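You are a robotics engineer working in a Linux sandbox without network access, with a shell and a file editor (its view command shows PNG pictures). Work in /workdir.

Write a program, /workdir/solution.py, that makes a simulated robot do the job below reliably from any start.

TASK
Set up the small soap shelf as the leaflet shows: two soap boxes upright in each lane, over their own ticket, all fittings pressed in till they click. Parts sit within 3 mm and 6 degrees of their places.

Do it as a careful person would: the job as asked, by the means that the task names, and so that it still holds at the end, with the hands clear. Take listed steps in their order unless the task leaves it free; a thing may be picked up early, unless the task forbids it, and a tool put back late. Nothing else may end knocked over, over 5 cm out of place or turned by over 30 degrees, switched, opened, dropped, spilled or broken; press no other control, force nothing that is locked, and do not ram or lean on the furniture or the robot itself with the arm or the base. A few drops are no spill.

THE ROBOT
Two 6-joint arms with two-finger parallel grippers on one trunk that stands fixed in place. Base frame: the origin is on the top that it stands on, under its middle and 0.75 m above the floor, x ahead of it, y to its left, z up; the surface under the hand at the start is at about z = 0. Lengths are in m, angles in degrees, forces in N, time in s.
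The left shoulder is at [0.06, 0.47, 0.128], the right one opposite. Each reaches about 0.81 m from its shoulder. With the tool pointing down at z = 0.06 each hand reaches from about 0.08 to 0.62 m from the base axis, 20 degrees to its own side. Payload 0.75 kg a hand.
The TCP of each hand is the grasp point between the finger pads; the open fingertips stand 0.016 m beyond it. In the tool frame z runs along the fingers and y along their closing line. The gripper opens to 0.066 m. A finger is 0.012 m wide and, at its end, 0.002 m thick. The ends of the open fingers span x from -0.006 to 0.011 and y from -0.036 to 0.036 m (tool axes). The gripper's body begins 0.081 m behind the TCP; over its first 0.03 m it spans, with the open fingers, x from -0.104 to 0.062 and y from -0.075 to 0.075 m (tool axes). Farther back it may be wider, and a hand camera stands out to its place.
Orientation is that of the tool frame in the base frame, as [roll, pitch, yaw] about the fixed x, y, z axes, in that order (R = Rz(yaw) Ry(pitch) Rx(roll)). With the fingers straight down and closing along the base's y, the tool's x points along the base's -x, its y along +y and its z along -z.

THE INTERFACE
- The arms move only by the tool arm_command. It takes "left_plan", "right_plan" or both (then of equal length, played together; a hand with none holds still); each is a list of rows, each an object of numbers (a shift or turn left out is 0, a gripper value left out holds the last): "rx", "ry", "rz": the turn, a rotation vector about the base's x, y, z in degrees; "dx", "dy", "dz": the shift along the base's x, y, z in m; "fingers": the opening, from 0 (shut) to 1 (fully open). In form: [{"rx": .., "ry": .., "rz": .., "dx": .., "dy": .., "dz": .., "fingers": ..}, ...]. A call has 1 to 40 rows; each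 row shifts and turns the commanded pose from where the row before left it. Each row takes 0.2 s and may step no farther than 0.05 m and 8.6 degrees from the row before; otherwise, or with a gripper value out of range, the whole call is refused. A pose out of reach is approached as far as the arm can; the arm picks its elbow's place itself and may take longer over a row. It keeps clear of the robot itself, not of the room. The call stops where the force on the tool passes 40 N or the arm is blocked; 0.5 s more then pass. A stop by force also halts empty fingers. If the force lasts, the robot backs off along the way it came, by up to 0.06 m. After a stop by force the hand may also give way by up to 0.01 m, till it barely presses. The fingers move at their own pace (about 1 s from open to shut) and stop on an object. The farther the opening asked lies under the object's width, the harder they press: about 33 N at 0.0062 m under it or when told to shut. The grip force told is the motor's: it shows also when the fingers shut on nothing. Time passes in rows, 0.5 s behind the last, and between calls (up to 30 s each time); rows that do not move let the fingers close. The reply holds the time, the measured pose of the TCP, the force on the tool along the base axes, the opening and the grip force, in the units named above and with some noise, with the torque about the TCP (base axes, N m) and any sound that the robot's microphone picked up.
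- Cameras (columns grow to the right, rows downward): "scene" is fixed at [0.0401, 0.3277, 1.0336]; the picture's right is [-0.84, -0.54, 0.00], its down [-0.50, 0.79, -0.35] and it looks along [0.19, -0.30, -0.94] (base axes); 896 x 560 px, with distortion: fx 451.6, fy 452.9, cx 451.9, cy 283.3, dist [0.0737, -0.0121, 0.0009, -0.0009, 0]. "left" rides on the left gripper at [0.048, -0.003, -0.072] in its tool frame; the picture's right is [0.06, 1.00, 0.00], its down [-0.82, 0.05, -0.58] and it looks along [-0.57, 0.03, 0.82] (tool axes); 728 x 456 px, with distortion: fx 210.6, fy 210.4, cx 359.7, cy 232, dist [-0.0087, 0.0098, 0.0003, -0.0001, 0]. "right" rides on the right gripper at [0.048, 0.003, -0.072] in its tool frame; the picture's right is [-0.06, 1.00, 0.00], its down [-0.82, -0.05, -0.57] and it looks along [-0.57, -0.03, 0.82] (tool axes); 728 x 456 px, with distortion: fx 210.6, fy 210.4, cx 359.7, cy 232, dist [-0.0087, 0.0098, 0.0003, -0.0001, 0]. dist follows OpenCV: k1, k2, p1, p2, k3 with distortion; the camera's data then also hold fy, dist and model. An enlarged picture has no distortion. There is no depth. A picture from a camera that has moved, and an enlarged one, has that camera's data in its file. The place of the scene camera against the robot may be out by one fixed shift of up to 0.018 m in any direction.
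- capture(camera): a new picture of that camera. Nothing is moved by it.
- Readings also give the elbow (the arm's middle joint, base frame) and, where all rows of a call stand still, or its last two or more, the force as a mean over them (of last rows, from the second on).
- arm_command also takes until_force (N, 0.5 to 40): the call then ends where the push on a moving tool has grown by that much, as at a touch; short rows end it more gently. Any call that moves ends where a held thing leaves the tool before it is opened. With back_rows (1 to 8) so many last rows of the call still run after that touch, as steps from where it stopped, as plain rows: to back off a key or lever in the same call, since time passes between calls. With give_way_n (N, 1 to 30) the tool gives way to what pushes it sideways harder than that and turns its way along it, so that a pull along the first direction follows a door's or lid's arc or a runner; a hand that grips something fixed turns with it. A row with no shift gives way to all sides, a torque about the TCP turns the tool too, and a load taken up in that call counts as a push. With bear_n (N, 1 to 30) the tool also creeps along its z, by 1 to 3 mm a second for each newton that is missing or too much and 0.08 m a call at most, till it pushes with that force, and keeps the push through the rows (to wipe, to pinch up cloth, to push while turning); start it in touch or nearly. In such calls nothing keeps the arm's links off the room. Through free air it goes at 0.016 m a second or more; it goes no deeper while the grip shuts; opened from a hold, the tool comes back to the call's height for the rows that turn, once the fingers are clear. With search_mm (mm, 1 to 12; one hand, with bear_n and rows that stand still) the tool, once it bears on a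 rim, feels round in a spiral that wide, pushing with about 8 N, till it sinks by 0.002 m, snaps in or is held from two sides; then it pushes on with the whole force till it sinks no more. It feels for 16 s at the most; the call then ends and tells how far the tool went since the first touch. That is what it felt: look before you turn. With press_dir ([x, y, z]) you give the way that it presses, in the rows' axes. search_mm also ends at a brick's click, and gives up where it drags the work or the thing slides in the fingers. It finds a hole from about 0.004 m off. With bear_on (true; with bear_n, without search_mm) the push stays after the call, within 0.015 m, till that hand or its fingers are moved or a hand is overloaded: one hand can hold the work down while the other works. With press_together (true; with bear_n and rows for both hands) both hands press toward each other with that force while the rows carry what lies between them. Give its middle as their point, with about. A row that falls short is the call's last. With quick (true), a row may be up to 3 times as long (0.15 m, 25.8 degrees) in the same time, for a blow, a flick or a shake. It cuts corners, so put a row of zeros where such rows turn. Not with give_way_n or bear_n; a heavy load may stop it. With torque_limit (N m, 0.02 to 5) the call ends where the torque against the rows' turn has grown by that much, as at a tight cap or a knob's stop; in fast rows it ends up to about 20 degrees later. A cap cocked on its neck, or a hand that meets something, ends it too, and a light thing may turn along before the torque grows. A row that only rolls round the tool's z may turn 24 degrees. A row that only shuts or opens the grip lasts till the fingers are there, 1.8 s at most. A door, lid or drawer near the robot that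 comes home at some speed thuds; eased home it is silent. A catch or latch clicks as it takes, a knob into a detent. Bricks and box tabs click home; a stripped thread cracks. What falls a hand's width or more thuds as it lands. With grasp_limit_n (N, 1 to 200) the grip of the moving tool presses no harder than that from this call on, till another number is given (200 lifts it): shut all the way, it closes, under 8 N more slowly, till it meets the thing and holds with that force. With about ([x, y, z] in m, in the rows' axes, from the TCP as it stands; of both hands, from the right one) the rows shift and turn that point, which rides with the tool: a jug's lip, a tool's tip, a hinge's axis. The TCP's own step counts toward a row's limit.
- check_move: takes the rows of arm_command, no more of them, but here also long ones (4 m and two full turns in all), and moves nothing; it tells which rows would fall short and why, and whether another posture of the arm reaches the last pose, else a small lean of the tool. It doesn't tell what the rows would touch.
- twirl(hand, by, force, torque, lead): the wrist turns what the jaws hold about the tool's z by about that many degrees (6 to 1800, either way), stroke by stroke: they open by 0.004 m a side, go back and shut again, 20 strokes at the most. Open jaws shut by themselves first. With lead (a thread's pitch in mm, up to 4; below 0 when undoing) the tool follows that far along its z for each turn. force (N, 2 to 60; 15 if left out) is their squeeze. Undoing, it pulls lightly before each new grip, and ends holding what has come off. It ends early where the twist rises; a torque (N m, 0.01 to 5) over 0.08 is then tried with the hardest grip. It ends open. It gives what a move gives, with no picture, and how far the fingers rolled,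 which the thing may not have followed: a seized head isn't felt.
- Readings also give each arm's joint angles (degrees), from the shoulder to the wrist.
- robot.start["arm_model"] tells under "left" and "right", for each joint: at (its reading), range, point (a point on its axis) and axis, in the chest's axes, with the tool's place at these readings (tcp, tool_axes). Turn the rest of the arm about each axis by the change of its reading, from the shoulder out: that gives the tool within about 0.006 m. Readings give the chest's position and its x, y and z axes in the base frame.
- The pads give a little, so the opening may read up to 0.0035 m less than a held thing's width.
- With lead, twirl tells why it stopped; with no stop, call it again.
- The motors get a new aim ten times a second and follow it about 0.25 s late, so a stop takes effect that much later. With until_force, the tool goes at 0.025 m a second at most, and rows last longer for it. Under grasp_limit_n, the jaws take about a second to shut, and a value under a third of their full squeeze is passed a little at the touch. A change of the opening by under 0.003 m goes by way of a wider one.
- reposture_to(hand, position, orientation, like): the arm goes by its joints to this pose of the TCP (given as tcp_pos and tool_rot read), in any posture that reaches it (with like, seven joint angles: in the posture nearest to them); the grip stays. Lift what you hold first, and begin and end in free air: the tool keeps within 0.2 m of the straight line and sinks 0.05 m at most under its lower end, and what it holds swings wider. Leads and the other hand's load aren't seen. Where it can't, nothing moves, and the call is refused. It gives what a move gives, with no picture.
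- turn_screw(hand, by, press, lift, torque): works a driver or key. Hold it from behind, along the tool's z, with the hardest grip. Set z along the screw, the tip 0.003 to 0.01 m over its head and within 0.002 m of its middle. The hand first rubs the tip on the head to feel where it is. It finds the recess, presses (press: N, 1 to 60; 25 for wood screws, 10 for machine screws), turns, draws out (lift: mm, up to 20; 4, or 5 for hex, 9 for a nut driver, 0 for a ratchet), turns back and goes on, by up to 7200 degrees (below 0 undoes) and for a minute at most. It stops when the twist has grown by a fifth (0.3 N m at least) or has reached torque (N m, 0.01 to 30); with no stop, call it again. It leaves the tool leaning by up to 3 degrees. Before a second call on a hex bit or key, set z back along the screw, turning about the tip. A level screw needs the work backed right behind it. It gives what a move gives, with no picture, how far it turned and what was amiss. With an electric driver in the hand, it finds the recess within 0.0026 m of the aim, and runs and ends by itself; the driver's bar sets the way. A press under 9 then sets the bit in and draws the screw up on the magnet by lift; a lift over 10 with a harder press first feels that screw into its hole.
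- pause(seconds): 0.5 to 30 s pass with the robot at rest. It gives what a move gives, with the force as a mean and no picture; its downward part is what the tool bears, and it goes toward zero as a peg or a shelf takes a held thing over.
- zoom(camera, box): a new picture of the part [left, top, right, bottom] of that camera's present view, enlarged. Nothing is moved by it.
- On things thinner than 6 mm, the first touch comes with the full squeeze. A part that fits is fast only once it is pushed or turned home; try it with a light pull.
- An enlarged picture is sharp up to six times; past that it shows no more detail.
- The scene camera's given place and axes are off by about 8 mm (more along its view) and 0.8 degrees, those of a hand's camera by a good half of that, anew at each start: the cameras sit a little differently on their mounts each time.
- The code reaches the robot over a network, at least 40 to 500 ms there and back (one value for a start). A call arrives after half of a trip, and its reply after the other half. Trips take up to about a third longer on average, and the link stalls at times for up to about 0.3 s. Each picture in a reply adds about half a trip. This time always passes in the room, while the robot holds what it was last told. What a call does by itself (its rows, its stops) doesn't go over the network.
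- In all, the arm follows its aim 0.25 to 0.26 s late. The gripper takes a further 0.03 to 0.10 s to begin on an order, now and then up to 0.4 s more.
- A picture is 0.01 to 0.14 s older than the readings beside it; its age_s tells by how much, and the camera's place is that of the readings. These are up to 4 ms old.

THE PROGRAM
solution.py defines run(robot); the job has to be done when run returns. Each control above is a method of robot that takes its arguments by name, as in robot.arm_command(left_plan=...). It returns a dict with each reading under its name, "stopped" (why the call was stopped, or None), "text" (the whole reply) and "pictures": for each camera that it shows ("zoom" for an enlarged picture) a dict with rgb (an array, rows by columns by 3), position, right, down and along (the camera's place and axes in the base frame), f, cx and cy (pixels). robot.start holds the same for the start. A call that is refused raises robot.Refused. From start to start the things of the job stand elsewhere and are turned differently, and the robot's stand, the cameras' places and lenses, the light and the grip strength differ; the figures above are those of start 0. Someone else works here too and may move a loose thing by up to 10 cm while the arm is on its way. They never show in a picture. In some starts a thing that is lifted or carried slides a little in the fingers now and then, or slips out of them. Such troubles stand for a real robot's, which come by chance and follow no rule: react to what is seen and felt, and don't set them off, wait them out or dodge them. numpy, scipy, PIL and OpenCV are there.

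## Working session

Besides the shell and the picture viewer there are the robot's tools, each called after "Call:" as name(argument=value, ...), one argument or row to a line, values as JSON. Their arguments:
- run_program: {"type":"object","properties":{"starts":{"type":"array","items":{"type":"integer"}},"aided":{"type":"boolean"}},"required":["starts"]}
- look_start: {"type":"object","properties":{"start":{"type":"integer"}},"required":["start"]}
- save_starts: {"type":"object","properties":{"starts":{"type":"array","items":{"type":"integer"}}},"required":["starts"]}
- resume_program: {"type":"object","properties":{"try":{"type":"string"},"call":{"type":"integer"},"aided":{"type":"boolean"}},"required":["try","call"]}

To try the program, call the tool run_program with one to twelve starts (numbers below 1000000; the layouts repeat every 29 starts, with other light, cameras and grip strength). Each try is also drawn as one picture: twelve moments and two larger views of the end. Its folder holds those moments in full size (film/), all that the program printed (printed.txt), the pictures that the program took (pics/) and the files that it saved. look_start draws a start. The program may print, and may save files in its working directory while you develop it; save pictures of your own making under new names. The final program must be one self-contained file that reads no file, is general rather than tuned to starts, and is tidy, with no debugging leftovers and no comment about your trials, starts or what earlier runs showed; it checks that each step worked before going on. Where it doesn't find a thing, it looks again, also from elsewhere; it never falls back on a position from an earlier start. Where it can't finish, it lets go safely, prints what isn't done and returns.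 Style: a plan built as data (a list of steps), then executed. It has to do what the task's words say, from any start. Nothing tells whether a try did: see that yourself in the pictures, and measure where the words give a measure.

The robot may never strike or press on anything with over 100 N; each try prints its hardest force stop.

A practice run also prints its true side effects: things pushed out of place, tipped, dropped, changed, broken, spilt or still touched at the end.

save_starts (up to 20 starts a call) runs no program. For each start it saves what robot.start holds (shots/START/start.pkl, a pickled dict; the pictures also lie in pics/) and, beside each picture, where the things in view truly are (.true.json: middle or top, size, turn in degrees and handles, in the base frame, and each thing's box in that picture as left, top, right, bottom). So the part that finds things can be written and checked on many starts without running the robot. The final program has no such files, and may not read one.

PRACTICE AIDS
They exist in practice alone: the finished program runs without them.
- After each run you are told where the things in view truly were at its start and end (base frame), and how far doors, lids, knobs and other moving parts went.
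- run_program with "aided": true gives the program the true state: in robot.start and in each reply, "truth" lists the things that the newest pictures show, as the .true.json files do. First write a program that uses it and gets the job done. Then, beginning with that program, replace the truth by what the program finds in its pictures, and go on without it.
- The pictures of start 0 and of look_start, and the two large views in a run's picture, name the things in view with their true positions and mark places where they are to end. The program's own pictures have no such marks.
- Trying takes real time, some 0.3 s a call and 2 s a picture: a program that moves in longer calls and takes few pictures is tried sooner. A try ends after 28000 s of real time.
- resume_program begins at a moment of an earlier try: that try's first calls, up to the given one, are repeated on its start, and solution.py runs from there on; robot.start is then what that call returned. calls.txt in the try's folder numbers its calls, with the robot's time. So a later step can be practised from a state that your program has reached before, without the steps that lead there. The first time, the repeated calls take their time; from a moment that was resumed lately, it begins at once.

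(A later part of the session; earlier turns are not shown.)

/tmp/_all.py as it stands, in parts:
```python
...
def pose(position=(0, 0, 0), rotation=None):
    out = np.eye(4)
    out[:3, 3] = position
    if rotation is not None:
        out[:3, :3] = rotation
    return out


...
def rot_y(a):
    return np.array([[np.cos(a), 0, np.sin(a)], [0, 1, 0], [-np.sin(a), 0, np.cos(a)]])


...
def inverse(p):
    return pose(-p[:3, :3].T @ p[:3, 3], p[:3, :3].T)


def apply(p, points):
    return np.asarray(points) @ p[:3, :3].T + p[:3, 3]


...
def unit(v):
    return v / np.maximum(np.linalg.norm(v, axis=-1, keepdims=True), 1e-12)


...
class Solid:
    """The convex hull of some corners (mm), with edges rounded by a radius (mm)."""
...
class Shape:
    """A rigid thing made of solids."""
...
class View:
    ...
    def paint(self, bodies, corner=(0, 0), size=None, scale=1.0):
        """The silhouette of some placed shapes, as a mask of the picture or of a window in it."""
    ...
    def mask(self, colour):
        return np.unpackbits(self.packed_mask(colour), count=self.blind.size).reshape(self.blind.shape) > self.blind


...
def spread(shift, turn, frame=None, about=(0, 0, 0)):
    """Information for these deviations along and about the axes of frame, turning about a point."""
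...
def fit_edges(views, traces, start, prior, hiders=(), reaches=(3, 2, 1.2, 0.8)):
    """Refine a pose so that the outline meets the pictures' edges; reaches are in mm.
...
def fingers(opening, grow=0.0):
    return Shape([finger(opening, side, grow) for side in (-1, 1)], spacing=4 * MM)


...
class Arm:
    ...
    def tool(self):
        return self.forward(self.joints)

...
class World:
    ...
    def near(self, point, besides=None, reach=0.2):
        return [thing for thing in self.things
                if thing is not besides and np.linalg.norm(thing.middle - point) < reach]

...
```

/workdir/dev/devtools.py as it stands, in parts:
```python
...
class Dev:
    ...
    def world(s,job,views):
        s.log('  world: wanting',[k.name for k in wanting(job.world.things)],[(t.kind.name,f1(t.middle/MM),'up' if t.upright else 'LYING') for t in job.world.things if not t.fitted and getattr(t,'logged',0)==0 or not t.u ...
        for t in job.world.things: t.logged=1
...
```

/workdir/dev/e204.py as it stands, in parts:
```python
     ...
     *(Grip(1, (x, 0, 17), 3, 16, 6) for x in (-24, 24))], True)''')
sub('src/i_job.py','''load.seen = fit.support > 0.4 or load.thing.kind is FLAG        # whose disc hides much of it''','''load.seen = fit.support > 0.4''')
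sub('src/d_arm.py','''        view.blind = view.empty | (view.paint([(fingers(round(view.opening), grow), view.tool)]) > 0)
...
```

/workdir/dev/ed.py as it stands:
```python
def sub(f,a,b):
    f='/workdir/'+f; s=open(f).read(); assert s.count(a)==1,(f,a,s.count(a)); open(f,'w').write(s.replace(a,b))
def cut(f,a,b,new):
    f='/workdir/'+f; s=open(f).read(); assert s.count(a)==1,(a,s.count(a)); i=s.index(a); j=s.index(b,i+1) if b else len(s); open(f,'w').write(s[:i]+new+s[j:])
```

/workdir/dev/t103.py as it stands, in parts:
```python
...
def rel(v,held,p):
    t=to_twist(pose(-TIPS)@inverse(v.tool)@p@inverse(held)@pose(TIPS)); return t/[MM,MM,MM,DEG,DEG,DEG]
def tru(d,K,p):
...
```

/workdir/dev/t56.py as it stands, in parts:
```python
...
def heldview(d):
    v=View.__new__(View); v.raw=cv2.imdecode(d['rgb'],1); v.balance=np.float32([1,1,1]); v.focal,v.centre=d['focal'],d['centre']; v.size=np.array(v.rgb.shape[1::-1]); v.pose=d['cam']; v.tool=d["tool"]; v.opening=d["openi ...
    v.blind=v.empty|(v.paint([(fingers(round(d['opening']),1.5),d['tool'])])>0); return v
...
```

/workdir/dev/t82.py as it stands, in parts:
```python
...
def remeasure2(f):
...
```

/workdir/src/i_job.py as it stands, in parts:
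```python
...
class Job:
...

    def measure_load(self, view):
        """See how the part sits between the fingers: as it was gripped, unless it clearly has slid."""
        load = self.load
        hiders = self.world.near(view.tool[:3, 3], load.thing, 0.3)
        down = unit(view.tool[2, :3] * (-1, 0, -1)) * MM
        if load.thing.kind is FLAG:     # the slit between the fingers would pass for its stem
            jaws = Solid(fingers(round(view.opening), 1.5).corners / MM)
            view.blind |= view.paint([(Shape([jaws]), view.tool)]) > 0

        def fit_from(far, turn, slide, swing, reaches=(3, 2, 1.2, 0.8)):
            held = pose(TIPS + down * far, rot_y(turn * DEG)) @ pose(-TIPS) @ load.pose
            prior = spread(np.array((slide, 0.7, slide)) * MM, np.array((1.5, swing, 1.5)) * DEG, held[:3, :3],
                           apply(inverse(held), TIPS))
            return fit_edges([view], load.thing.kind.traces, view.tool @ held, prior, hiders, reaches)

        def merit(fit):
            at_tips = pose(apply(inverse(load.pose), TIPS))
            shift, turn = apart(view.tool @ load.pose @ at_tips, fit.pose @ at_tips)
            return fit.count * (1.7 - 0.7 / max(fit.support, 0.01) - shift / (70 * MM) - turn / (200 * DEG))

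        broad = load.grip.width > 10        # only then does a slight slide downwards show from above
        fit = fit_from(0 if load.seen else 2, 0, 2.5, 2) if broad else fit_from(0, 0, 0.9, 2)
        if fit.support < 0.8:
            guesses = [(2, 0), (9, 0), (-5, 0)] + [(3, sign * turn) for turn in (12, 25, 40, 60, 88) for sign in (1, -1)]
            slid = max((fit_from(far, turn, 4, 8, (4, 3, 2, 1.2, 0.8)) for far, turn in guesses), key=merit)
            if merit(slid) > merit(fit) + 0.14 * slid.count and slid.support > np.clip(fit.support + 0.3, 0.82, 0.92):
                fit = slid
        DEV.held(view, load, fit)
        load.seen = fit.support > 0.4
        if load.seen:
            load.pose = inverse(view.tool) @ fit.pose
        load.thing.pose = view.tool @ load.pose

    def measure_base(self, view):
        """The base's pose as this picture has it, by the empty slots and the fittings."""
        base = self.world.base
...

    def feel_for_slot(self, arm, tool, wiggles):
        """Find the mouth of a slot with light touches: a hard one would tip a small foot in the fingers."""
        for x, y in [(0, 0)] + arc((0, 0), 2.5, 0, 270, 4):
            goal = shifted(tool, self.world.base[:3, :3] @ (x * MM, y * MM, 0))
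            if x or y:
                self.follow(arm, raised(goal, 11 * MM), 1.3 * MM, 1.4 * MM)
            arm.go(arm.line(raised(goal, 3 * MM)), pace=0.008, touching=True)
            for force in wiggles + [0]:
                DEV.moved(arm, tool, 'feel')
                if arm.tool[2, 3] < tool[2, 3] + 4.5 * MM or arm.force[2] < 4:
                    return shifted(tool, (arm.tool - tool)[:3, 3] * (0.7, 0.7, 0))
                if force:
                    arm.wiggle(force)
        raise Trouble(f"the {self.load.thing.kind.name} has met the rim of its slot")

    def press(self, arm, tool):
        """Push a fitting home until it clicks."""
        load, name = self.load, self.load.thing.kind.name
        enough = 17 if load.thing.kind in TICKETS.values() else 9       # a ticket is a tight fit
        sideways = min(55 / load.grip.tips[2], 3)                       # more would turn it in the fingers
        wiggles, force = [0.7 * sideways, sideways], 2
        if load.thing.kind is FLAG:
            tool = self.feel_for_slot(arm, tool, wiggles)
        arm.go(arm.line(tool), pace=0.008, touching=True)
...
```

```bash
cd /workdir/dev; cat sheet2.py; python3 sheet2.py 052_start57 633 652 721 2>&1 | tail -3
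```

```text
from t103 import *
run=sys.argv[1]; ims=[]
for c in map(int,sys.argv[2:]):
    f=f'{run}/held{c}.pkl'; d,v,load,fit=remeasure2(f); im=draw(v,load.thing.kind.traces,fit.pose)
    raw=cv2.imdecode(d['rgb'],1)[:,:,::-1]
    h,w=im.shape[:2]; k=h/raw.shape[0]; raw=cv2.resize(raw,(w,h))
    box=(slice(0,int(h*.62)),slice(int(w*.33),int(w*.67))); a=np.hstack([raw[box],im[box]]); a=cv2.resize(a,(800,int(800*a.shape[0]/a.shape[1])))
    cv2.putText(a,f'{c} {fit.support:.2f}',(10,30),0,1,(0,0,255),2); ims.append(a)
if len(ims)%2: ims.append(0*ims[0])
cv2.imwrite('/tmp/sheet.png',np.vstack([np.hstack(ims[i:i+2]) for i in range(0,len(ims),2)]))
    d=pickle.load(open(f,'rb')); v=heldview(d); run=os.path.dirname(f); n=int(f.split('held')[-1][:-4])
                  ~~~~^^^^^^^^
FileNotFoundError: [Errno 2] No such file or directory: '052_start57/held633.pkl'
```

View /tmp/sheet.png

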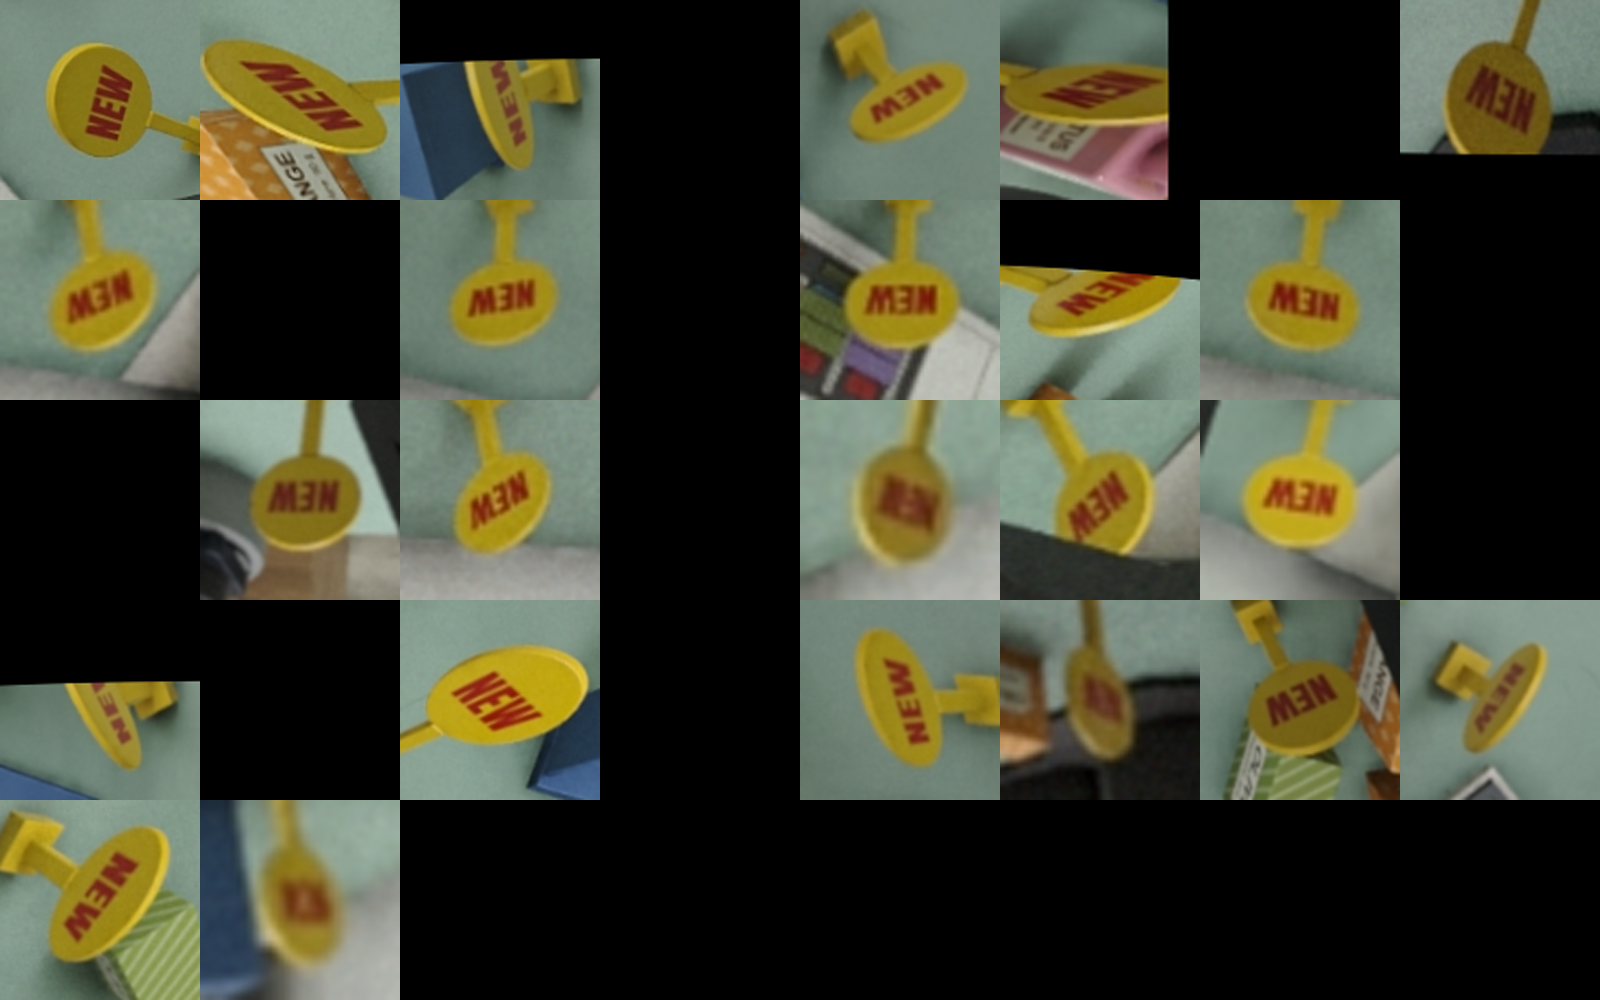

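```bash
cd /workdir/dev; python3 sheet2.py ../runs/052_start57 633 652 721 2>&1 | tail -3
```

```text
(no output)
```

View /tmp/sheet.png

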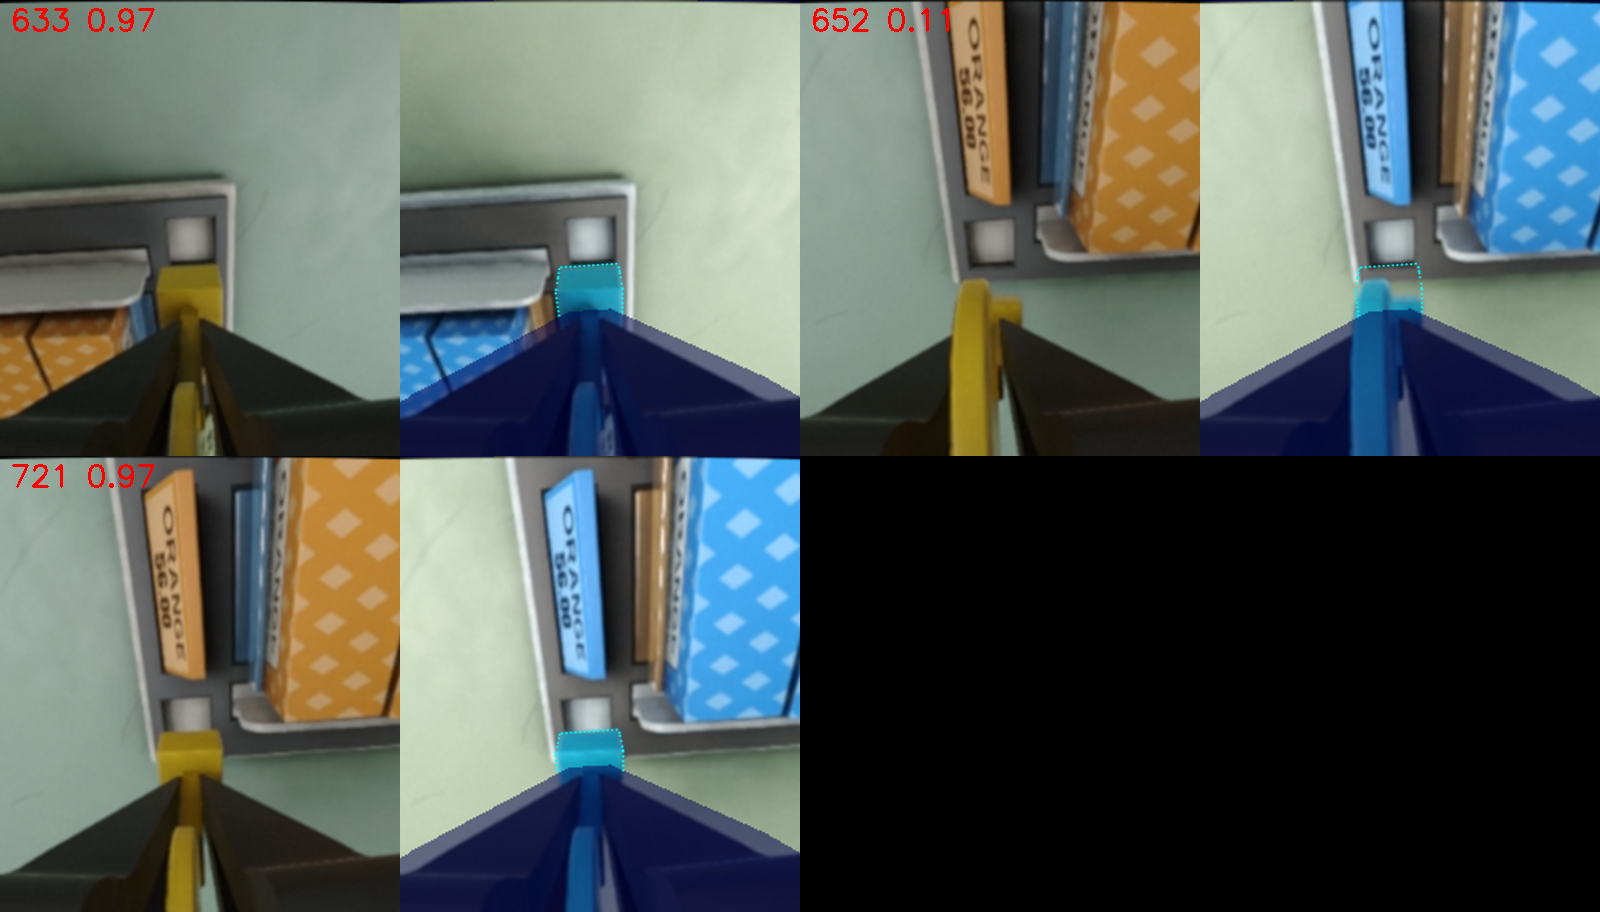

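```bash
cd /workdir/dev; cat ../src/f_find.py
```

```text
# ---------------------------------------------------------------- finding loose parts

SURE = 0.86                 # a score that leaves no doubt


def nearest_views(views, point, count=8):
    """The pictures that show a point from nearest."""
    near = sorted((view for view in views if view.sees(view.project(point))),
                  key=lambda view: np.linalg.norm(view.pose[:3, 3] - point))
    return [view for view in near[:count] if np.linalg.norm(view.pose[:3, 3] - point) < 0.55]


def blobs(view, colour, fixed, things, on_table=True):
    """Patches of a colour that nothing known explains, each with how promising it is."""
    unknown = ~grown(view.paint([thing.body for thing in things] + fixed * (colour == "white")), 3)
    patch = cv2.morphologyEx(np.uint8(view.mask(colour) & unknown), cv2.MORPH_CLOSE, np.ones((3, 3)))
    count, labels, stats, centres = cv2.connectedComponentsWithStats(patch)
    for k in np.flatnonzero(stats[1:, 4] > 25) + 1:
        at = view.ground(centres[k], 0.02)
        far = np.linalg.norm(at - view.pose[:3, 3])
        pixel = far / view.focal[0] * view.rays(centres[k]).dot(view.rays(centres[k])) ** -0.75
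        free = all(shape.distance(apply(inverse(placed), at + (0, 0, 0.01))) > 0 for shape, placed in fixed)
        if free and far < 0.5 and 1e-4 < stats[k, 4] * pixel ** 2 < 0.012:
            blob = labels == k
            round_it = view.mask("table")[grown(blob, 5) & ~grown(blob, 2)].mean()
            if round_it > 0.15 or not on_table:
                yield round_it - 2 * far, view, blob, centres[k]


def guesses(view, blob, centre, kinds, floor=0.0, count=4):
    """The things, resting at some height, whose silhouettes fit a blob best."""
    x, y, wide, high = cv2.boundingRect(np.uint8(blob))
    half = int(0.9 * max(wide, high)) + 6
    corner, scale = np.int32(centre) - half, 32 / half
    window = np.array([[scale, 0, 0], [0, scale, 0]]) - np.c_[np.zeros((2, 2)), (corner - 0.5) * scale + 0.5]
    own, table = (cv2.warpAffine(np.float32(m), window, (64, 64)) for m in (blob, view.mask("table")))
    found = []
    for kind in kinds:
        for rest in kind.rests:
            middle = apply(rest, kind.shape.middle) + (0, 0, floor)
            at = view.ground(centre, middle[2])
            options = []
            for yaw in np.arange(0, 180 if kind.two_faced and rest is kind.rests[0] else 360, 12) * DEG:
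                placed = flat(*at[:2], yaw, floor) @ pose(middle * (-1, -1, 0)) @ rest
                shade = np.float32(view.paint([(kind.shape, placed)], corner, (64, 64), scale))
                hit, miss = (cv2.matchTemplate(np.pad(m, 10), shade, cv2.TM_CCORR) for m in (own, table))
                overlap = hit / (own.sum() + 0.7 * miss + 0.3 * (shade.sum() - hit))
                row, column = np.unravel_index(overlap.argmax(), overlap.shape)
                moved = view.ground(centre + (np.array([column, row]) - 10) / scale, middle[2]) - at
                options.append((overlap.max(), Thing(kind, shifted(placed, moved))))
            values = np.array([value for value, _ in options])
            peaks = (values >= np.roll(values, 1)) & (values >= np.roll(values, -1))
            found += [(value + 0.08 * (rest is kind.rests[0]), thing)
                      for (value, thing), peak in zip(options, peaks) if peak and value > 0.45]
    return [thing for _, thing in sorted(found, key=lambda item: -item[0])[:count]]


def agreement(views, thing, others, unseen=0.0):
    """How well the pictures bear a thing out, from 0 to 1; near to unseen where others hide it."""
    near = [other.body for other in others if np.linalg.norm(other.middle - thing.middle) < 0.2]
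    scores, weights = [], []
    for view in views:
        pixels = view.project(apply(thing.pose, thing.kind.shape.corners))
        low, high = np.clip(np.int32([pixels.min(0) - 12, pixels.max(0) + 12]), 0, view.size)
        if (high - low).min() < 4:
            continue
        window = np.s_[low[1]:high[1], low[0]:high[0]]
        far = np.linalg.norm(thing.middle - view.pose[:3, 3])
        shown = ~view.blind[window] & ~grown(view.paint(near, low, high - low), 1)
        shade = view.paint([thing.body], low, high - low) > 0
        step = int(np.clip(MM * view.focal[0] / far, 1, 3))
        inside, ring = shade & shown, grown(shade, 4 * step) & ~grown(shade, step) & shown
        if inside.sum() > 20 and ring.any():
            own, table = view.mask(thing.kind.colour)[window], view.mask("table")[window]
            hit, miss = own[inside].mean(), table[inside].mean()
            scores.append(hit / (0.3 + 0.7 * (hit + miss)) * (1 - 0.8 * own[ring].mean()))
            weights.append(inside.sum() / shade.sum() / far)
    return (np.dot(scores, weights) + 0.5 * unseen) / (sum(weights) + 0.5)


def best_guess(views, patch, kinds, things):
    """The thing that explains a blob best in all the pictures, and its score."""
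    best = (0.0, None)
    for thing in guesses(*patch, kinds):
        near = nearest_views(views, thing.middle)
        if agreement(near, thing, things) > 0.2:
            for reach, turn, step in ((21, 12, 3), (9, 3, 1.5)):
                thing.pose = slide_to_edges(near, thing.kind.traces, thing.pose, (),
                                            reach * MM, turn * DEG, step * MM)
            score = agreement(near, thing, things) + 0.03 * thing.upright
            best = max(best, (score, thing), key=lambda item: item[0])
    return best


def wanting(things):
    return [kind for kind in KINDS if sum(thing.kind is kind for thing in things) < kind.count]


def find_things(views, fixed, others, least=0.62):
    """The parts that the pictures show besides the others, each with its score."""
    found, doubtful = {}, {}

    def keep(thing, score):
        if all(gap(thing.body, body) > -5 * MM for body in fixed + [t.body for t in [*others, *found]]):
            found[thing] = score

    for colour in dict.fromkeys(kind.colour for kind in KINDS):
        patches = [patch for view in views for patch in blobs(view, colour, fixed, others)]
        tried = np.zeros((0, 3))
        for _, view, blob, centre in sorted(patches, key=lambda patch: -patch[0]):
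            things, at = [*others, *found], view.ground(centre, 0.02)
            if (grown(view.paint([thing.body for thing in things]), 3)[blob].mean() > 0.5
                    or (np.linalg.norm(tried - at, axis=1) < 0.05).sum() > 3):
                continue
            score, thing = best_guess(views, (view, blob, centre),
                                      [kind for kind in KINDS if kind.colour == colour], things)
            if score > SURE:
                keep(thing, score)
            else:
                tried = np.vstack([tried, at])
                if score > least:
                    doubtful[thing] = score
    for thing in sorted(doubtful, key=doubtful.get, reverse=True):
        things = [*others, *found]
        if thing.kind in wanting(things) and agreement(nearest_views(views, thing.middle), thing, things) > least:
            keep(thing, doubtful[thing])
    return found


# ---------------------------------------------------------------- finding a part that has moved or fallen

def tumbled(views, eye, guess, things):
    """Poses like a guess for a thing that may lean on others or lie on top of them, with their scores."""
    kind, middle, ray = guess.kind, guess.kind.shape.middle, guess.middle - eye
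    start = max((Thing(kind, shifted(guess.pose, ray * up / ray[2])) for up in np.arange(-0.01, 0.05, 0.01)),
                key=lambda thing: agreement(views, thing, things))
    if agreement(views, start, things) < 0.3:
        return
    hiders = [thing for thing in things if np.linalg.norm(thing.middle - start.middle) < 0.15]
    for tilt in [(0, 0), *arc((0, 0), 30 * DEG, 0, 270, 4)]:
        axis = np.r_[tilt, 0] @ start.pose[:3, :3]
        tilted = start.pose @ pose(middle) @ from_twist(np.r_[0, 0, 0, axis]) @ pose(-middle)
        fit = fit_edges(views, kind.traces, tilted, spread(20 * MM, 30 * DEG, about=middle), hiders,
                        (14, 14, 10, 7, 5, 3, 2, 1.5))
        thing = Thing(kind, fit.pose)
        yield (agreement(views, thing, things) + fit.support) / 2, thing


def settled(thing):
    """The same thing at rest on the table, if it very nearly is."""
    shape = thing.kind.shape
    for rest in shape.rests:
        up = thing.pose[:3, :3] @ rest[2, :3]
        placed = pose(thing.middle) @ from_twist(np.r_[0, 0, 0, np.cross(up, (0, 0, 1))])
        placed = placed @ pose(rotation=thing.pose[:3, :3]) @ pose(-shape.middle)
        lowest = apply(placed, shape.corners)[:, 2].min()
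        if up[2] > math.cos(6 * DEG) and abs(lowest) < 5 * MM:
            return Thing(thing.kind, raised(placed, -lowest))
    return thing


def right_way_up(views, box):
    """A box turned as its label tells, whose upper half bears the bold name; none if in doubt."""
    across, heights = np.meshgrid(np.arange(-16, 17, 2), np.arange(5, 47.1, 0.5))
    evidence = 1.6 * box.pose[2, 2]
    for view in views:
        facing = unit(apply(inverse(box.pose), view.pose[:3, 3]) - box.kind.shape.middle)[1]
        pixels = view.project(apply(box.pose, np.dstack([across, 0 * across + 15 * np.sign(facing), heights]) * MM))
        if abs(facing) > 0.25 and view.sees(pixels).all():
            pale = sample(view.rgb, pixels).min(2).mean(1)
            blank = cv2.morphologyEx(pale[None], cv2.MORPH_CLOSE, np.ones((1, 21)))[0]
            above = heights[:, 0] - heights[np.convolve(blank, np.ones(51), "same").argmax(), 0]
            evidence += (blank - pale) @ (np.clip(above / 3, -1, 1) * (abs(above) < 11)) / (blank.max() + 1)
    if abs(evidence) > 1.4:
        return box if evidence > 0 else Thing(box.kind, box.pose @ pose(2 * box.kind.shape.middle, rot_y(np.pi)))


def find_fallen(views, fixed, others, kind):
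    """A part of some kind that the pictures show besides the others, however it lies; none if in doubt."""
    best, tried = (0.66, None), np.zeros((0, 3))
    patches = [patch for view in views for patch in blobs(view, kind.colour, fixed, others, on_table=False)]
    for _, view, blob, centre in sorted(patches, key=lambda patch: -patch[0]):
        at = view.ground(centre, 0.02)
        if best[0] < 0.82 and len(tried) < 12 and (np.linalg.norm(tried - at, axis=1) < 0.05).sum() < 3:
            tried = np.vstack([tried, at])
            on_base = gap((kind.shape, pose(at)), fixed[-1]) < 0
            for guess in guesses(view, blob, centre, [kind], 0.04 * on_base):
                for score, thing in tumbled(nearest_views(views, guess.middle), view.pose[:3, 3], guess, others):
                    DEV.tumbled(thing, score)
                    if score > best[0] and all(gap(thing.body, other.body) > -5 * MM for other in others):
                        best = (score, settled(thing))
    return best[1]


def find_changes(views, fixed, others):
    """The parts that have been moved or have fallen. Boxes are apt to end up leaning on something."""
    found = [thing for thing, score in find_things(views, fixed, others).items()
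             if score > SURE or thing.kind not in BOXES.values()]
    for kind in wanting(others + found):
        found += filter(None, [find_fallen(views, fixed, others + found, kind)])
    return list(filter(None, (right_way_up(views, thing) if thing.kind in BOXES.values() else thing
                              for thing in found)))
```

```bash
cd /workdir/dev; cat > t123.py <<'EOF'
from t103 import *
def one(f):
    d=pickle.load(open(f,'rb'))
    if 'grip' not in d: return
    d,v,load,fit=remeasure2(f); K=load.thing.kind
    if fit.support>.6 and K is not FLAG: return
    if K is FLAG and fit.support>.9 and hash(f)%6: return
    v=heldview(d); down=unit(v.tool[2,:3]*(-1,0,-1))*MM
    own=np.where(v.mask(K.colour),1,-1)*~v.blind; t0=time.time()
    S={(far,turn):(v.paint([(K.shape,v.tool@pose(TIPS+down*far,rot_y(turn*DEG))@pose(-TIPS)@d['pose'])])*own).sum() for far in(0,4,8) for turn in range(-88,89,4)}
    b=max(S,key=S.get); p=v.tool@pose(TIPS+down*b[0],rot_y(b[1]*DEG))@pose(-TIPS)@d['pose']; e=tru(d,K,p) if K is not FLAG else None
    return '%-8s %s %.2f %s | %s %d vs %d of %d %s %.1fs'%(d['kind'].split()[-1],f[8:-4],fit.support,f1(rel(v,d['pose'],fit.pose)[[0,2,4]]),b,S[b],S[0,0],(v.paint([(K.shape,p)])*~v.blind).sum(),'' if e is None else f1(e),time.time()-t0)
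if __name__=='__main__':
    with Pool(2) as p: print('\n'.join(sorted(r for r in p.map(one,sorted(glob.glob('../runs/0[345]*/held*.pkl')),10) if r)))
EOF
time python3 t123.py
```

```text
box      030_start13/held364 0.54 [-1.0 1.6 0.8] | (0, 0) 11699 vs 11699 of 13725 [-0.5 -2.8 2.3 9.5] 0.0s
box      032_start11/held336 0.58 [0.4 2.2 -0.1] | (4, 0) 12964 vs 12692 of 14020 [0.0 4.0 3.0 12.8] 0.0s
box      037_start47/held231 0.46 [2.8 1.1 0.8] | (0, 8) 10567 vs 10376 of 10583 [4.2 -0.2 5.1 -7.8] 0.0s
box      049_start28/held392 0.46 [1.1 -2.8 1.3] | (0, -64) 12115 vs 11503 of 13853  0.0s
box      049_start28/held404 0.53 [-0.1 0.7 0.3] | (0, -72) 12603 vs 12356 of 14207  0.0s
divider  037_start45/held144 0.48 [-0.0 0.1 -0.5] | (8, 4) 3306 vs 3182 of 5884 [-1.3 -2.5 5.0 -4.4] 0.1s
divider  049_start22/held163 0.33 [0.9 0.0 0.1] | (0, -84) 4755 vs 1826 of 6255  0.1s
divider  049_start22/held168 0.47 [0.2 -0.3 0.4] | (0, -88) 4831 vs 2037 of 6175  0.0s
divider  049_start22/held171 0.24 [0.1 0.1 0.6] | (0, -88) 5509 vs 1779 of 6373  0.0s
divider  049_start22/held176 0.29 [0.0 -0.0 -0.6] | (0, -88) 4221 vs 1756 of 5817  0.1s
divider  049_start22/held181 0.30 [-0.2 -0.1 -0.4] | (0, -88) 3812 vs 357 of 5786  0.0s
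divider  049_start22/held186 0.46 [0.0 0.2 0.9] | (0, -88) 4561 vs 861 of 5717  0.0s
fence    043_start61/held186 0.50 [-0.4 0.1 -0.3] | (4, -4) 1381 vs 1296 of 2027 [-1.3 -0.3 0.5 -4.0] 0.0s
flag     032_start11/held626 0.88 [-1.2 -4.1 25.2] | (8, 24) 1602 vs 1093 of 2058  0.1s
flag     032_start11/held635 0.22 [0.0 -0.0 -0.0] | (0, 24) 1836 vs 979 of 2368  0.1s
flag     032_start11/held653 0.42 [0.0 -0.0 -0.0] | (8, 68) 2765 vs 147 of 4077  0.1s
flag     032_start14/held523 0.78 [0.3 0.1 1.1] | (4, 0) 393 vs 144 of 2141  0.0s
flag     034_start5/held91 0.83 [1.1 0.5 1.5] | (4, -4) 2355 vs 1756 of 3439  0.1s
flag     034_start6/held91 0.97 [-0.0 -0.1 -0.1] | (0, -4) 3786 vs 3737 of 6396  0.1s
flag     043_start58/held558 1.00 [0.0 0.1 0.1] | (4, -8) 1688 vs 1096 of 4274  0.1s
flag     043_start60/held586 0.80 [0.5 0.2 1.0] | (8, 0) 19 vs -367 of 3321  0.1s
flag     043_start61/held633 0.85 [-0.1 -0.1 -0.1] | (4, -4) 4828 vs 4784 of 5898  0.1s
flag     043_start63/held806 0.83 [1.3 0.5 2.1] | (4, -8) 2309 vs 1204 of 3817  0.1s
flag     043_start64/held697 0.84 [0.3 0.2 0.4] | (4, 12) 3850 vs 3785 of 6108  0.1s
flag     047_start68/held640 0.80 [0.8 0.3 1.1] | (8, 0) 2530 vs 1825 of 3222  0.0s
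flag     047_start69/held607 1.00 [-0.1 -0.0 -0.0] | (0, 24) 1919 vs 1817 of 4281  0.1s
flag     047_start71/held632 0.85 [0.4 0.3 0.6] | (0, 12) 4091 vs 3729 of 4961  0.1s
flag     047_start72/held591 0.95 [0.1 0.1 0.1] | (8, -16) 2096 vs 1136 of 5050  0.1s
flag     049_start20/held615 0.91 [1.0 0.3 1.1] | (0, 64) 2117 vs 273 of 3281  0.1s
flag     049_start24/held669 0.98 [0.7 0.2 1.5] | (4, 0) 1713 vs 1637 of 2909  0.1s
flag     049_start28/held680 0.82 [1.1 0.5 1.4] | (8, -8) 1002 vs 520 of 7796  0.1s
flag     051_start49/held522 0.97 [1.0 0.5 1.3] | (0, 88) 549 vs -1771 of 2943  0.0s
flag     051_start51/held609 1.00 [0.2 0.2 0.2] | (8, -16) 818 vs -478 of 3836  0.1s
flag     051_start54/held588 0.81 [0.3 -0.1 0.4] | (4, -4) 2485 vs 2442 of 5391  0.1s
flag     051_start55/held584 0.87 [0.1 0.0 0.2] | (4, -4) 1583 vs 1107 of 3403  0.1s
flag     051_start56/held602 0.82 [-0.2 0.1 -0.1] | (4, -8) 4102 vs 4012 of 6080  0.0s
flag     051_start57/held672 0.03 [-0.0 -0.0 0.0] | (4, -32) 1908 vs -3325 of 5050  0.1s
flag     051_start57/held686 0.03 [-0.0 -0.0 0.0] | (0, -36) 3076 vs -3306 of 6946  0.1s
flag     051_start57/held749 0.84 [0.4 0.1 0.4] | (8, -16) 1950 vs 1356 of 3696  0.1s
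flag     051_start57/held762 0.07 [0.0 0.0 -0.0] | (0, -32) 387 vs -1864 of 2797  0.0s
flag     051_start57/held774 0.11 [-0.0 -0.0 0.0] | (0, -32) -319 vs -2486 of 1827  0.1s
flag     051_start57/held781 0.09 [-0.1 0.0 -0.0] | (0, -32) 181 vs -1825 of 1893  0.0s
flag     051_start57/held793 0.00 [-0.0 -0.0 0.0] | (8, -32) 154 vs -1896 of 2192  0.1s
flag     052_start57/held652 0.11 [-0.0 0.0 -0.0] | (4, -16) 528 vs -1048 of 2744  0.1s
flag     052_start57/held655 0.14 [0.0 0.0 -0.0] | (0, -20) 720 vs -752 of 3026  0.1s
flag     052_start57/held721 0.97 [0.3 0.2 0.3] | (4, -4) 2497 vs 1638 of 3831  0.0s
stop     051_start57/held473 0.40 [-0.8 -0.2 -1.6] | (8, -16) 3781 vs 2081 of 3859  0.1s
ticket   043_start61/held579 0.56 [-0.5 1.6 0.7] | (8, -32) 830 vs -422 of 3540  0.0s
real	1m38.981s
user	3m7.544s
sys	0m2.715s
```

```bash
cd /workdir/dev; python3 - <<'EOF'
from ed import *
sub('src/i_job.py','''        if load.thing.kind is FLAG:
            tool = self.feel_for_slot(arm, tool, wiggles)
''','')
cut('src/i_job.py','    def feel_for_slot(','    def press(','')
cut('src/i_job.py','    def measure_load(','        def merit(fit):','''    def measure_load(self, view):
        """See how the part sits between the fingers: as it was gripped, unless it clearly has slid."""
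        load, kind = self.load, self.load.thing.kind
        hiders = self.world.near(view.tool[:3, 3], load.thing, 0.3)
        down = unit(view.tool[2, :3] * (-1, 0, -1)) * MM
        own_colour = np.where(view.mask(kind.colour), 1, -1) * ~view.blind
        if kind is FLAG:        # the slit between the fingers would pass for its stem
            jaws = Solid(fingers(round(view.opening), 1.5).corners / MM)
            view.blind |= view.paint([(Shape([jaws]), view.tool)]) > 0

        def moved(far, turn):
            return pose(TIPS + down * far, rot_y(turn * DEG)) @ pose(-TIPS) @ load.pose

        def fit_from(far, turn, slide, swing, reaches=(3, 2, 1.2, 0.8)):
            held = moved(far, turn)
            prior = spread(np.array((slide, 0.7, slide)) * MM, np.array((1.5, swing, 1.5)) * DEG, held[:3, :3],
                           apply(inverse(held), TIPS))
            return fit_edges([view], kind.traces, view.tool @ held, prior, hiders, reaches)

''')
sub('src/i_job.py','''            load.pose = inverse(view.tool) @ fit.pose
        load.thing.pose''','''            load.pose = inverse(view.tool) @ fit.pose
        elif kind is FLAG:      # it has tipped so that its disc hides its foot
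            load.pose = max((moved(0, turn) for turn in range(-60, 61, 4)),
                            key=lambda held: (view.paint([(kind.shape, view.tool @ held)]) * own_colour).sum())
        load.thing.pose''')
EOF
python3 - <<'EOF'
import sys; sys.path.insert(0,'/workdir/dev')
from t103 import *
for f in ['051_start57/held672','051_start57/held762','052_start57/held652','032_start11/held635','032_start11/held653','052_start57/held633']:
    d,v,load,fit=remeasure2('../runs/'+f+'.pkl'); print(f,fit.support,load.seen,f1(rel(v,d['pose'],v.tool@load.pose)))
EOF
python3 tr.py ../runs/051_start55 . | cut -c1-170 | head -150
```

```text
051_start57/held672 0.02631578947368421 False [0.0 -0.0 -0.0 -0.0 -32.0 0.0]
051_start57/held762 0.06666666666666667 False [-0.0 -0.0 0.0 -0.0 -32.0 0.0]
052_start57/held652 0.10810810810810811 False [-0.0 0.0 0.0 -0.0 -20.0 -0.0]
032_start11/held635 0.21875 False [-0.0 -0.0 0.0 0.0 24.0 -0.0]
032_start11/held653 0.41935483870967744 True [0.0 1.1 -0.0 0.2 -0.0 1.7]
052_start57/held633 0.972972972972973 True [0.3 0.0 0.2 0.1 0.5 -0.1]
6 call 169 t=329 the front fence at -84, -36 mm on the base left final from [300.8 485.7 13.5] tips (0, 0, 11) slant 0/0
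  seen 0.90 112 [-0.0 -0.1 -0.1 0.0 0.1 -0.2]
  gripped 1.7 of 3 F 32.9
  held 0.85 47 [0.1 -0.2 -0.2 -0.7 -0.4 0.2] open 1.7
  base 0.85 475 [-0.5 0.0 -0.6 -0.1 -0.1 -0.0]
    at [-1.0 -0.0 0.9] [-0.1 0.1 -0.2] F [1.3 0.8 3.0]
    at [-1.2 0.6 0.9] [0.1 0.2 0.3] F [0.5 2.2 2.5]
    at [-0.9 -1.2 -1.9] [-0.3 0.3 0.1] F [-1.6 -1.1 1.2]
    at [1.3 0.2 1.6] [-0.2 0.1 -0.0] F [-5.3 -3.2 -0.6]
    at [1.7 1.1 8.8] [0.4 -0.9 0.0] F [-1.4 -1.8 19.3]
  TROUBLE at call 185: the front fence has met the rim of its slot; open 1.7 tips [299.5 75.2 33.4]
  held 0.86 49 [0.7 0.6 -0.0 1.1 -0.6 0.0] open 1.7
  base 0.86 433 [-0.5 -0.1 -0.7 -0.1 0.1 -0.0]
    at [-1.9 0.7 0.7] [-0.2 0.2 0.1] F [1.6 0.7 2.9]
    at [-1.1 -0.7 -1.5] [-0.2 0.2 0.0] F [-0.5 0.4 0.9]
    at [0.7 0.1 -0.0] [0.2 0.1 0.1] F [-5.3 -3.6 -0.7]
    at [1.1 0.3 0.1] [0.4 -0.3 0.1] F [1.4 0.5 1.8]
    at [0.1 0.2 5.6] [0.1 -0.3 -0.1] F [-2.9 -1.4 9.6]
    >> call 195 arm_command  : snap
    wiggle
    at [-0.7 -0.3 0.9] [-0.2 0.0 -0.1] F [0.1 -0.4 10.9]
    at [-0.7 -0.3 0.9] [-0.2 0.0 -0.1] F [2.2 0.6 12.9]
    at [-0.3 -1.0 1.0] [-0.4 0.0 -0.0] F [-2.5 -0.7 -0.9] released
9 call 233 t=363 the lavender box at -84, -18 mm on the base right final from [168.3 -126.9 25.9] tips (0, 0, 30) slant 20/20
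  seen 0.94 153 [0.3 0.8 0.0 0.0 -0.0 0.4]
  gripped 29.2 of 30 F 32.9
  held 0.93 108 [-0.9 0.2 0.1 0.1 -0.0 -0.1] open 29.2
  base 0.66 304 [-1.5 -0.4 -0.7 -0.1 0.5 -0.1]
    at [-0.5 -0.1 2.3] [-0.5 -0.8 -0.3] F [-0.8 -0.4 -0.2]
    at [-0.9 -0.5 -1.7] [-0.1 -0.1 0.1] F [-10.6 6.0 -0.5]
    at [-0.9 -0.7 8.2] [0.2 0.8 0.3] F [-7.8 3.7 1.6]
    at [-2.4 0.6 7.9] [0.6 1.5 0.1] F [-5.7 3.0 6.3]
    at [-2.5 0.8 7.3] [0.4 1.0 -0.3] F [9.8 -5.7 8.0]
  TROUBLE at call 249: the hand has met something on its way down; open 29.2 tips [321.8 80.2 86.6]
  held 0.91 107 [0.2 -0.0 -3.2 -0.2 -0.7 -0.2] open 29.2
  base 0.66 303 [-1.2 -0.3 -0.7 -0.0 0.4 -0.1]
    at [-0.3 -0.2 -0.9] [-0.2 -0.1 -0.1] F [-9.3 6.7 -0.1]
    at [0.4 -0.3 1.0] [-0.1 -0.1 -0.4] F [-9.2 5.5 0.0]
    at [0.5 -0.7 -0.7] [0.2 0.5 -0.1] F [-9.0 5.0 -0.8]
    at [0.5 0.2 -0.8] [0.4 0.2 -0.0] F [-5.4 3.7 -2.0]
    at [-0.1 -0.5 0.9] [0.1 0.2 0.1] F [0.0 0.9 5.4]
    at [-0.1 -0.7 0.9] [-0.0 0.2 0.3] F [-2.6 0.5 8.1]
    at [1.5 -1.8 0.5] [-0.2 -0.3 0.5] F [4.4 -2.4 1.6]
    again
    at [-1.0 0.1 0.2] [-0.2 -0.2 0.2] F [9.4 -5.2 -2.4]
    at [0.5 0.5 -0.7] [-0.4 -0.7 0.2] F [-3.4 2.1 0.2]
    at [-0.4 0.6 0.9] [-0.0 0.1 -0.2] F [-8.9 5.7 -0.3]
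    at [0.2 -0.2 0.7] [0.3 0.1 -0.1] F [-3.7 1.2 7.8]
    at [0.2 -0.2 0.7] [0.3 0.2 -0.1] F [-5.0 3.2 7.5]
    at [-0.9 0.5 1.1] [0.3 0.4 -0.2] F [-5.1 3.1 1.3] released
  check 0.85
12 call 317 t=618 the lavender box at -84, 13.5 mm on the base right final from [298.7 -362.7 25.9] tips (0, 0, 38) slant 30/32
  seen 0.98 137 [0.5 -1.8 -0.2 -0.0 -0.0 0.7]
  gripped 29.2 of 30 F 32.5
  held 0.94 84 [-2.2 -0.2 -2.9 -0.2 1.1 0.4] open 29.2
  base 0.68 264 [-0.4 -0.9 -0.9 -0.1 0.1 -0.1]
    at [0.7 1.1 -0.3] [-0.0 -0.2 0.1] F [-9.4 9.0 0.8]
    at [-0.8 0.1 0.7] [-0.2 0.1 0.1] F [-7.8 7.2 -0.5]
    at [0.2 2.1 9.0] [0.4 0.9 -0.3] F [-6.5 7.9 3.4]
    at [-0.0 1.7 8.6] [1.1 1.2 0.0] F [-4.8 7.1 6.4]
    at [-1.5 0.9 9.3] [0.5 0.8 -0.1] F [11.1 -5.8 8.7]
  TROUBLE at call 333: the hand has met something on its way down; open 29.2 tips [365.7 77.7 100.0]
  held 0.93 83 [-0.5 -0.1 -0.2 -0.1 0.6 -0.0] open 29.2
  base 0.69 247 [-0.2 -0.7 -1.0 -0.1 0.0 -0.1]
    at [0.8 -0.8 -0.9] [-0.1 -0.0 -0.3] F [8.6 -7.2 -2.7]
    at [-2.7 2.1 9.0] [0.4 1.0 0.1] F [-1.2 3.8 11.7]
  TROUBLE at call 339: the hand has met something on its way down; open 29.2 tips [367.0 78.8 99.8]
  held 0.91 81 [-0.3 -0.2 0.0 -0.2 0.4 0.1] open 29.2
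  base 0.69 270 [-0.4 -0.7 -1.0 -0.1 0.1 -0.0]
    at [0.5 0.7 0.5] [0.0 0.2 -0.1] F [8.0 -7.2 -2.7]
    at [0.5 -0.6 -3.1] [-0.6 -0.8 -0.1] F [5.5 -4.4 -1.6]
    at [0.2 -0.9 -0.3] [0.1 -0.1 0.4] F [-8.1 7.0 -1.3]
    at [0.3 0.7 0.8] [-0.0 0.3 -0.1] F [-9.2 8.2 -1.2]
    at [1.8 -0.5 0.4] [0.2 -0.1 0.1] F [4.0 -2.8 3.7]
    at [2.0 0.2 0.4] [0.1 -0.7 0.2] F [7.1 -7.2 -0.5]
    again
    at [-0.3 -0.8 -2.7] [0.2 -0.2 -0.0] F [6.6 -7.0 -3.3]
    at [-0.3 0.6 0.2] [-0.4 -0.1 -0.1] F [-0.8 2.3 1.4]
    at [0.0 0.5 0.7] [-0.1 0.0 -0.1] F [-7.5 5.5 -1.0]
    at [0.2 0.1 0.6] [0.2 0.1 -0.1] F [-0.8 -0.8 5.5]
    at [0.4 -0.1 0.3] [0.2 -0.0 0.0] F [4.3 -5.2 0.6]
    at [0.3 -0.7 0.8] [-0.0 0.1 0.1] F [1.2 -0.5 -1.1] released
    at [-0.8 0.2 0.7] [0.2 -0.0 -0.1] F [-8.9 7.5 0.6]
    at [-0.6 0.4 2.4] [0.2 0.5 -0.0] F [-8.2 6.2 0.2]
    at [-0.2 0.6 1.3] [0.3 0.5 0.1] F [-3.3 3.2 -1.8]
    at [0.4 0.9 -0.1] [0.2 0.1 0.1] F [-7.6 5.9 0.6]
    at [1.6 2.3 -1.0] [-0.1 -0.1 -0.4] F [-8.3 6.4 0.0]
    at [-0.3 0.2 0.5] [0.2 0.1 -0.1] F [-2.9 1.3 -2.5]
    at [-0.9 -2.2 -1.4] [-0.2 -0.2 0.4] F [7.7 -6.1 -0.4]
    at [-0.1 -0.8 -0.6] [-0.4 -0.3 0.0] F [6.1 -5.3 -0.3]
  check 0.77
21 call 538 t=1001 the orange ticket at 84, -64.7 mm on the base right final from [464.9 -22.2 15.5] tips (0, 1, 12) slant 20/20
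  seen 1.00 117 [-0.1 -0.8 -0.3 -0.2 0.0 -0.3]
  gripped 52.7 of 54 F 33.3
  held 1.00 49 [0.3 -0.3 -0.4 -0.1 -0.2 -0.1] open 52.7
  base 0.75 534 [-0.9 0.1 -0.2 0.1 0.1 0.2]
    at [-0.7 0.0 -0.3] [-0.0 0.0 -0.1] F [-1.2 1.0 2.6]
    at [-0.2 -0.6 0.3] [-0.1 0.0 -0.1] F [-1.5 0.8 2.1]
    at [-0.3 -0.7 5.9] [0.2 0.2 -0.3] F [3.0 -3.6 17.8]
    >> call 552 arm_command stopped in row 1 (right hand): the force on the tool passed its limit at 40 N (the reading
  TROUBLE at call 552: stopped in row 1 (right hand): the force on the tool passed its limit at 40 N (the readings are from after the stop); open 52.7
  held 0.94 17 [-0.0 -0.6 0.5 -0.0 0.2 -0.2] open 52.7
  base 0.73 549 [-1.4 0.2 -0.2 0.1 0.1 0.2]
    at [-1.3 -0.5 1.8] [0.1 0.3 0.0] F [-0.7 1.0 2.9]
    at [-0.1 -0.3 0.2] [0.1 0.3 -0.2] F [-0.8 -0.4 2.3]
    at [-0.4 0.4 1.6] [-0.3 0.0 -0.1] F [-0.9 0.5 1.5]
    at [-0.7 1.3 8.0] [0.8 0.1 0.0] F [2.0 -1.8 17.3]
    wiggle
    at [-2.6 4.3 8.1] [1.4 0.6 0.6] F [1.0 0.9 12.1]
  TROUBLE at call 561: the orange ticket gives way instead of going in; open 52.7 tips [279.6 -88.0 34.5]
  held 1.00 23 [0.1 -0.1 0.4 -0.0 -0.1 0.1] open 52.7
  base 0.72 526 [-1.4 -0.0 -0.2 0.1 0.1 0.2]
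    at [-0.0 -0.4 0.9] [0.2 -0.1 0.1] F [-1.4 -0.7 2.5]
    at [0.2 -0.6 -0.2] [0.1 -0.0 0.0] F [-0.9 0.0 2.0]
    at [-0.4 -0.4 7.0] [0.3 0.3 -0.3] F [3.1 -5.0 18.9]
    wiggle
    at [0.9 -1.0 4.1] [-0.0 0.1 -0.2] F [5.2 -4.5 11.0]
    at [0.8 -1.1 2.6] [-0.1 -0.1 -0.2] F [2.9 -0.2 8.0]
    >> call 571 arm_command  : snap
    at [1.0 -1.0 1.2] [-0.5 0.1 -0.4] F [-0.1 2.1 11.7]
    at [1.0 -1.0 1.1] [-0.5 0.1 -0.5] F [0.8 1.4 5.8]
    at [1.2 -1.1 1.1] [-0.6 0.1 -0.5] F [-0.4 -0.3 -0.9] released
```

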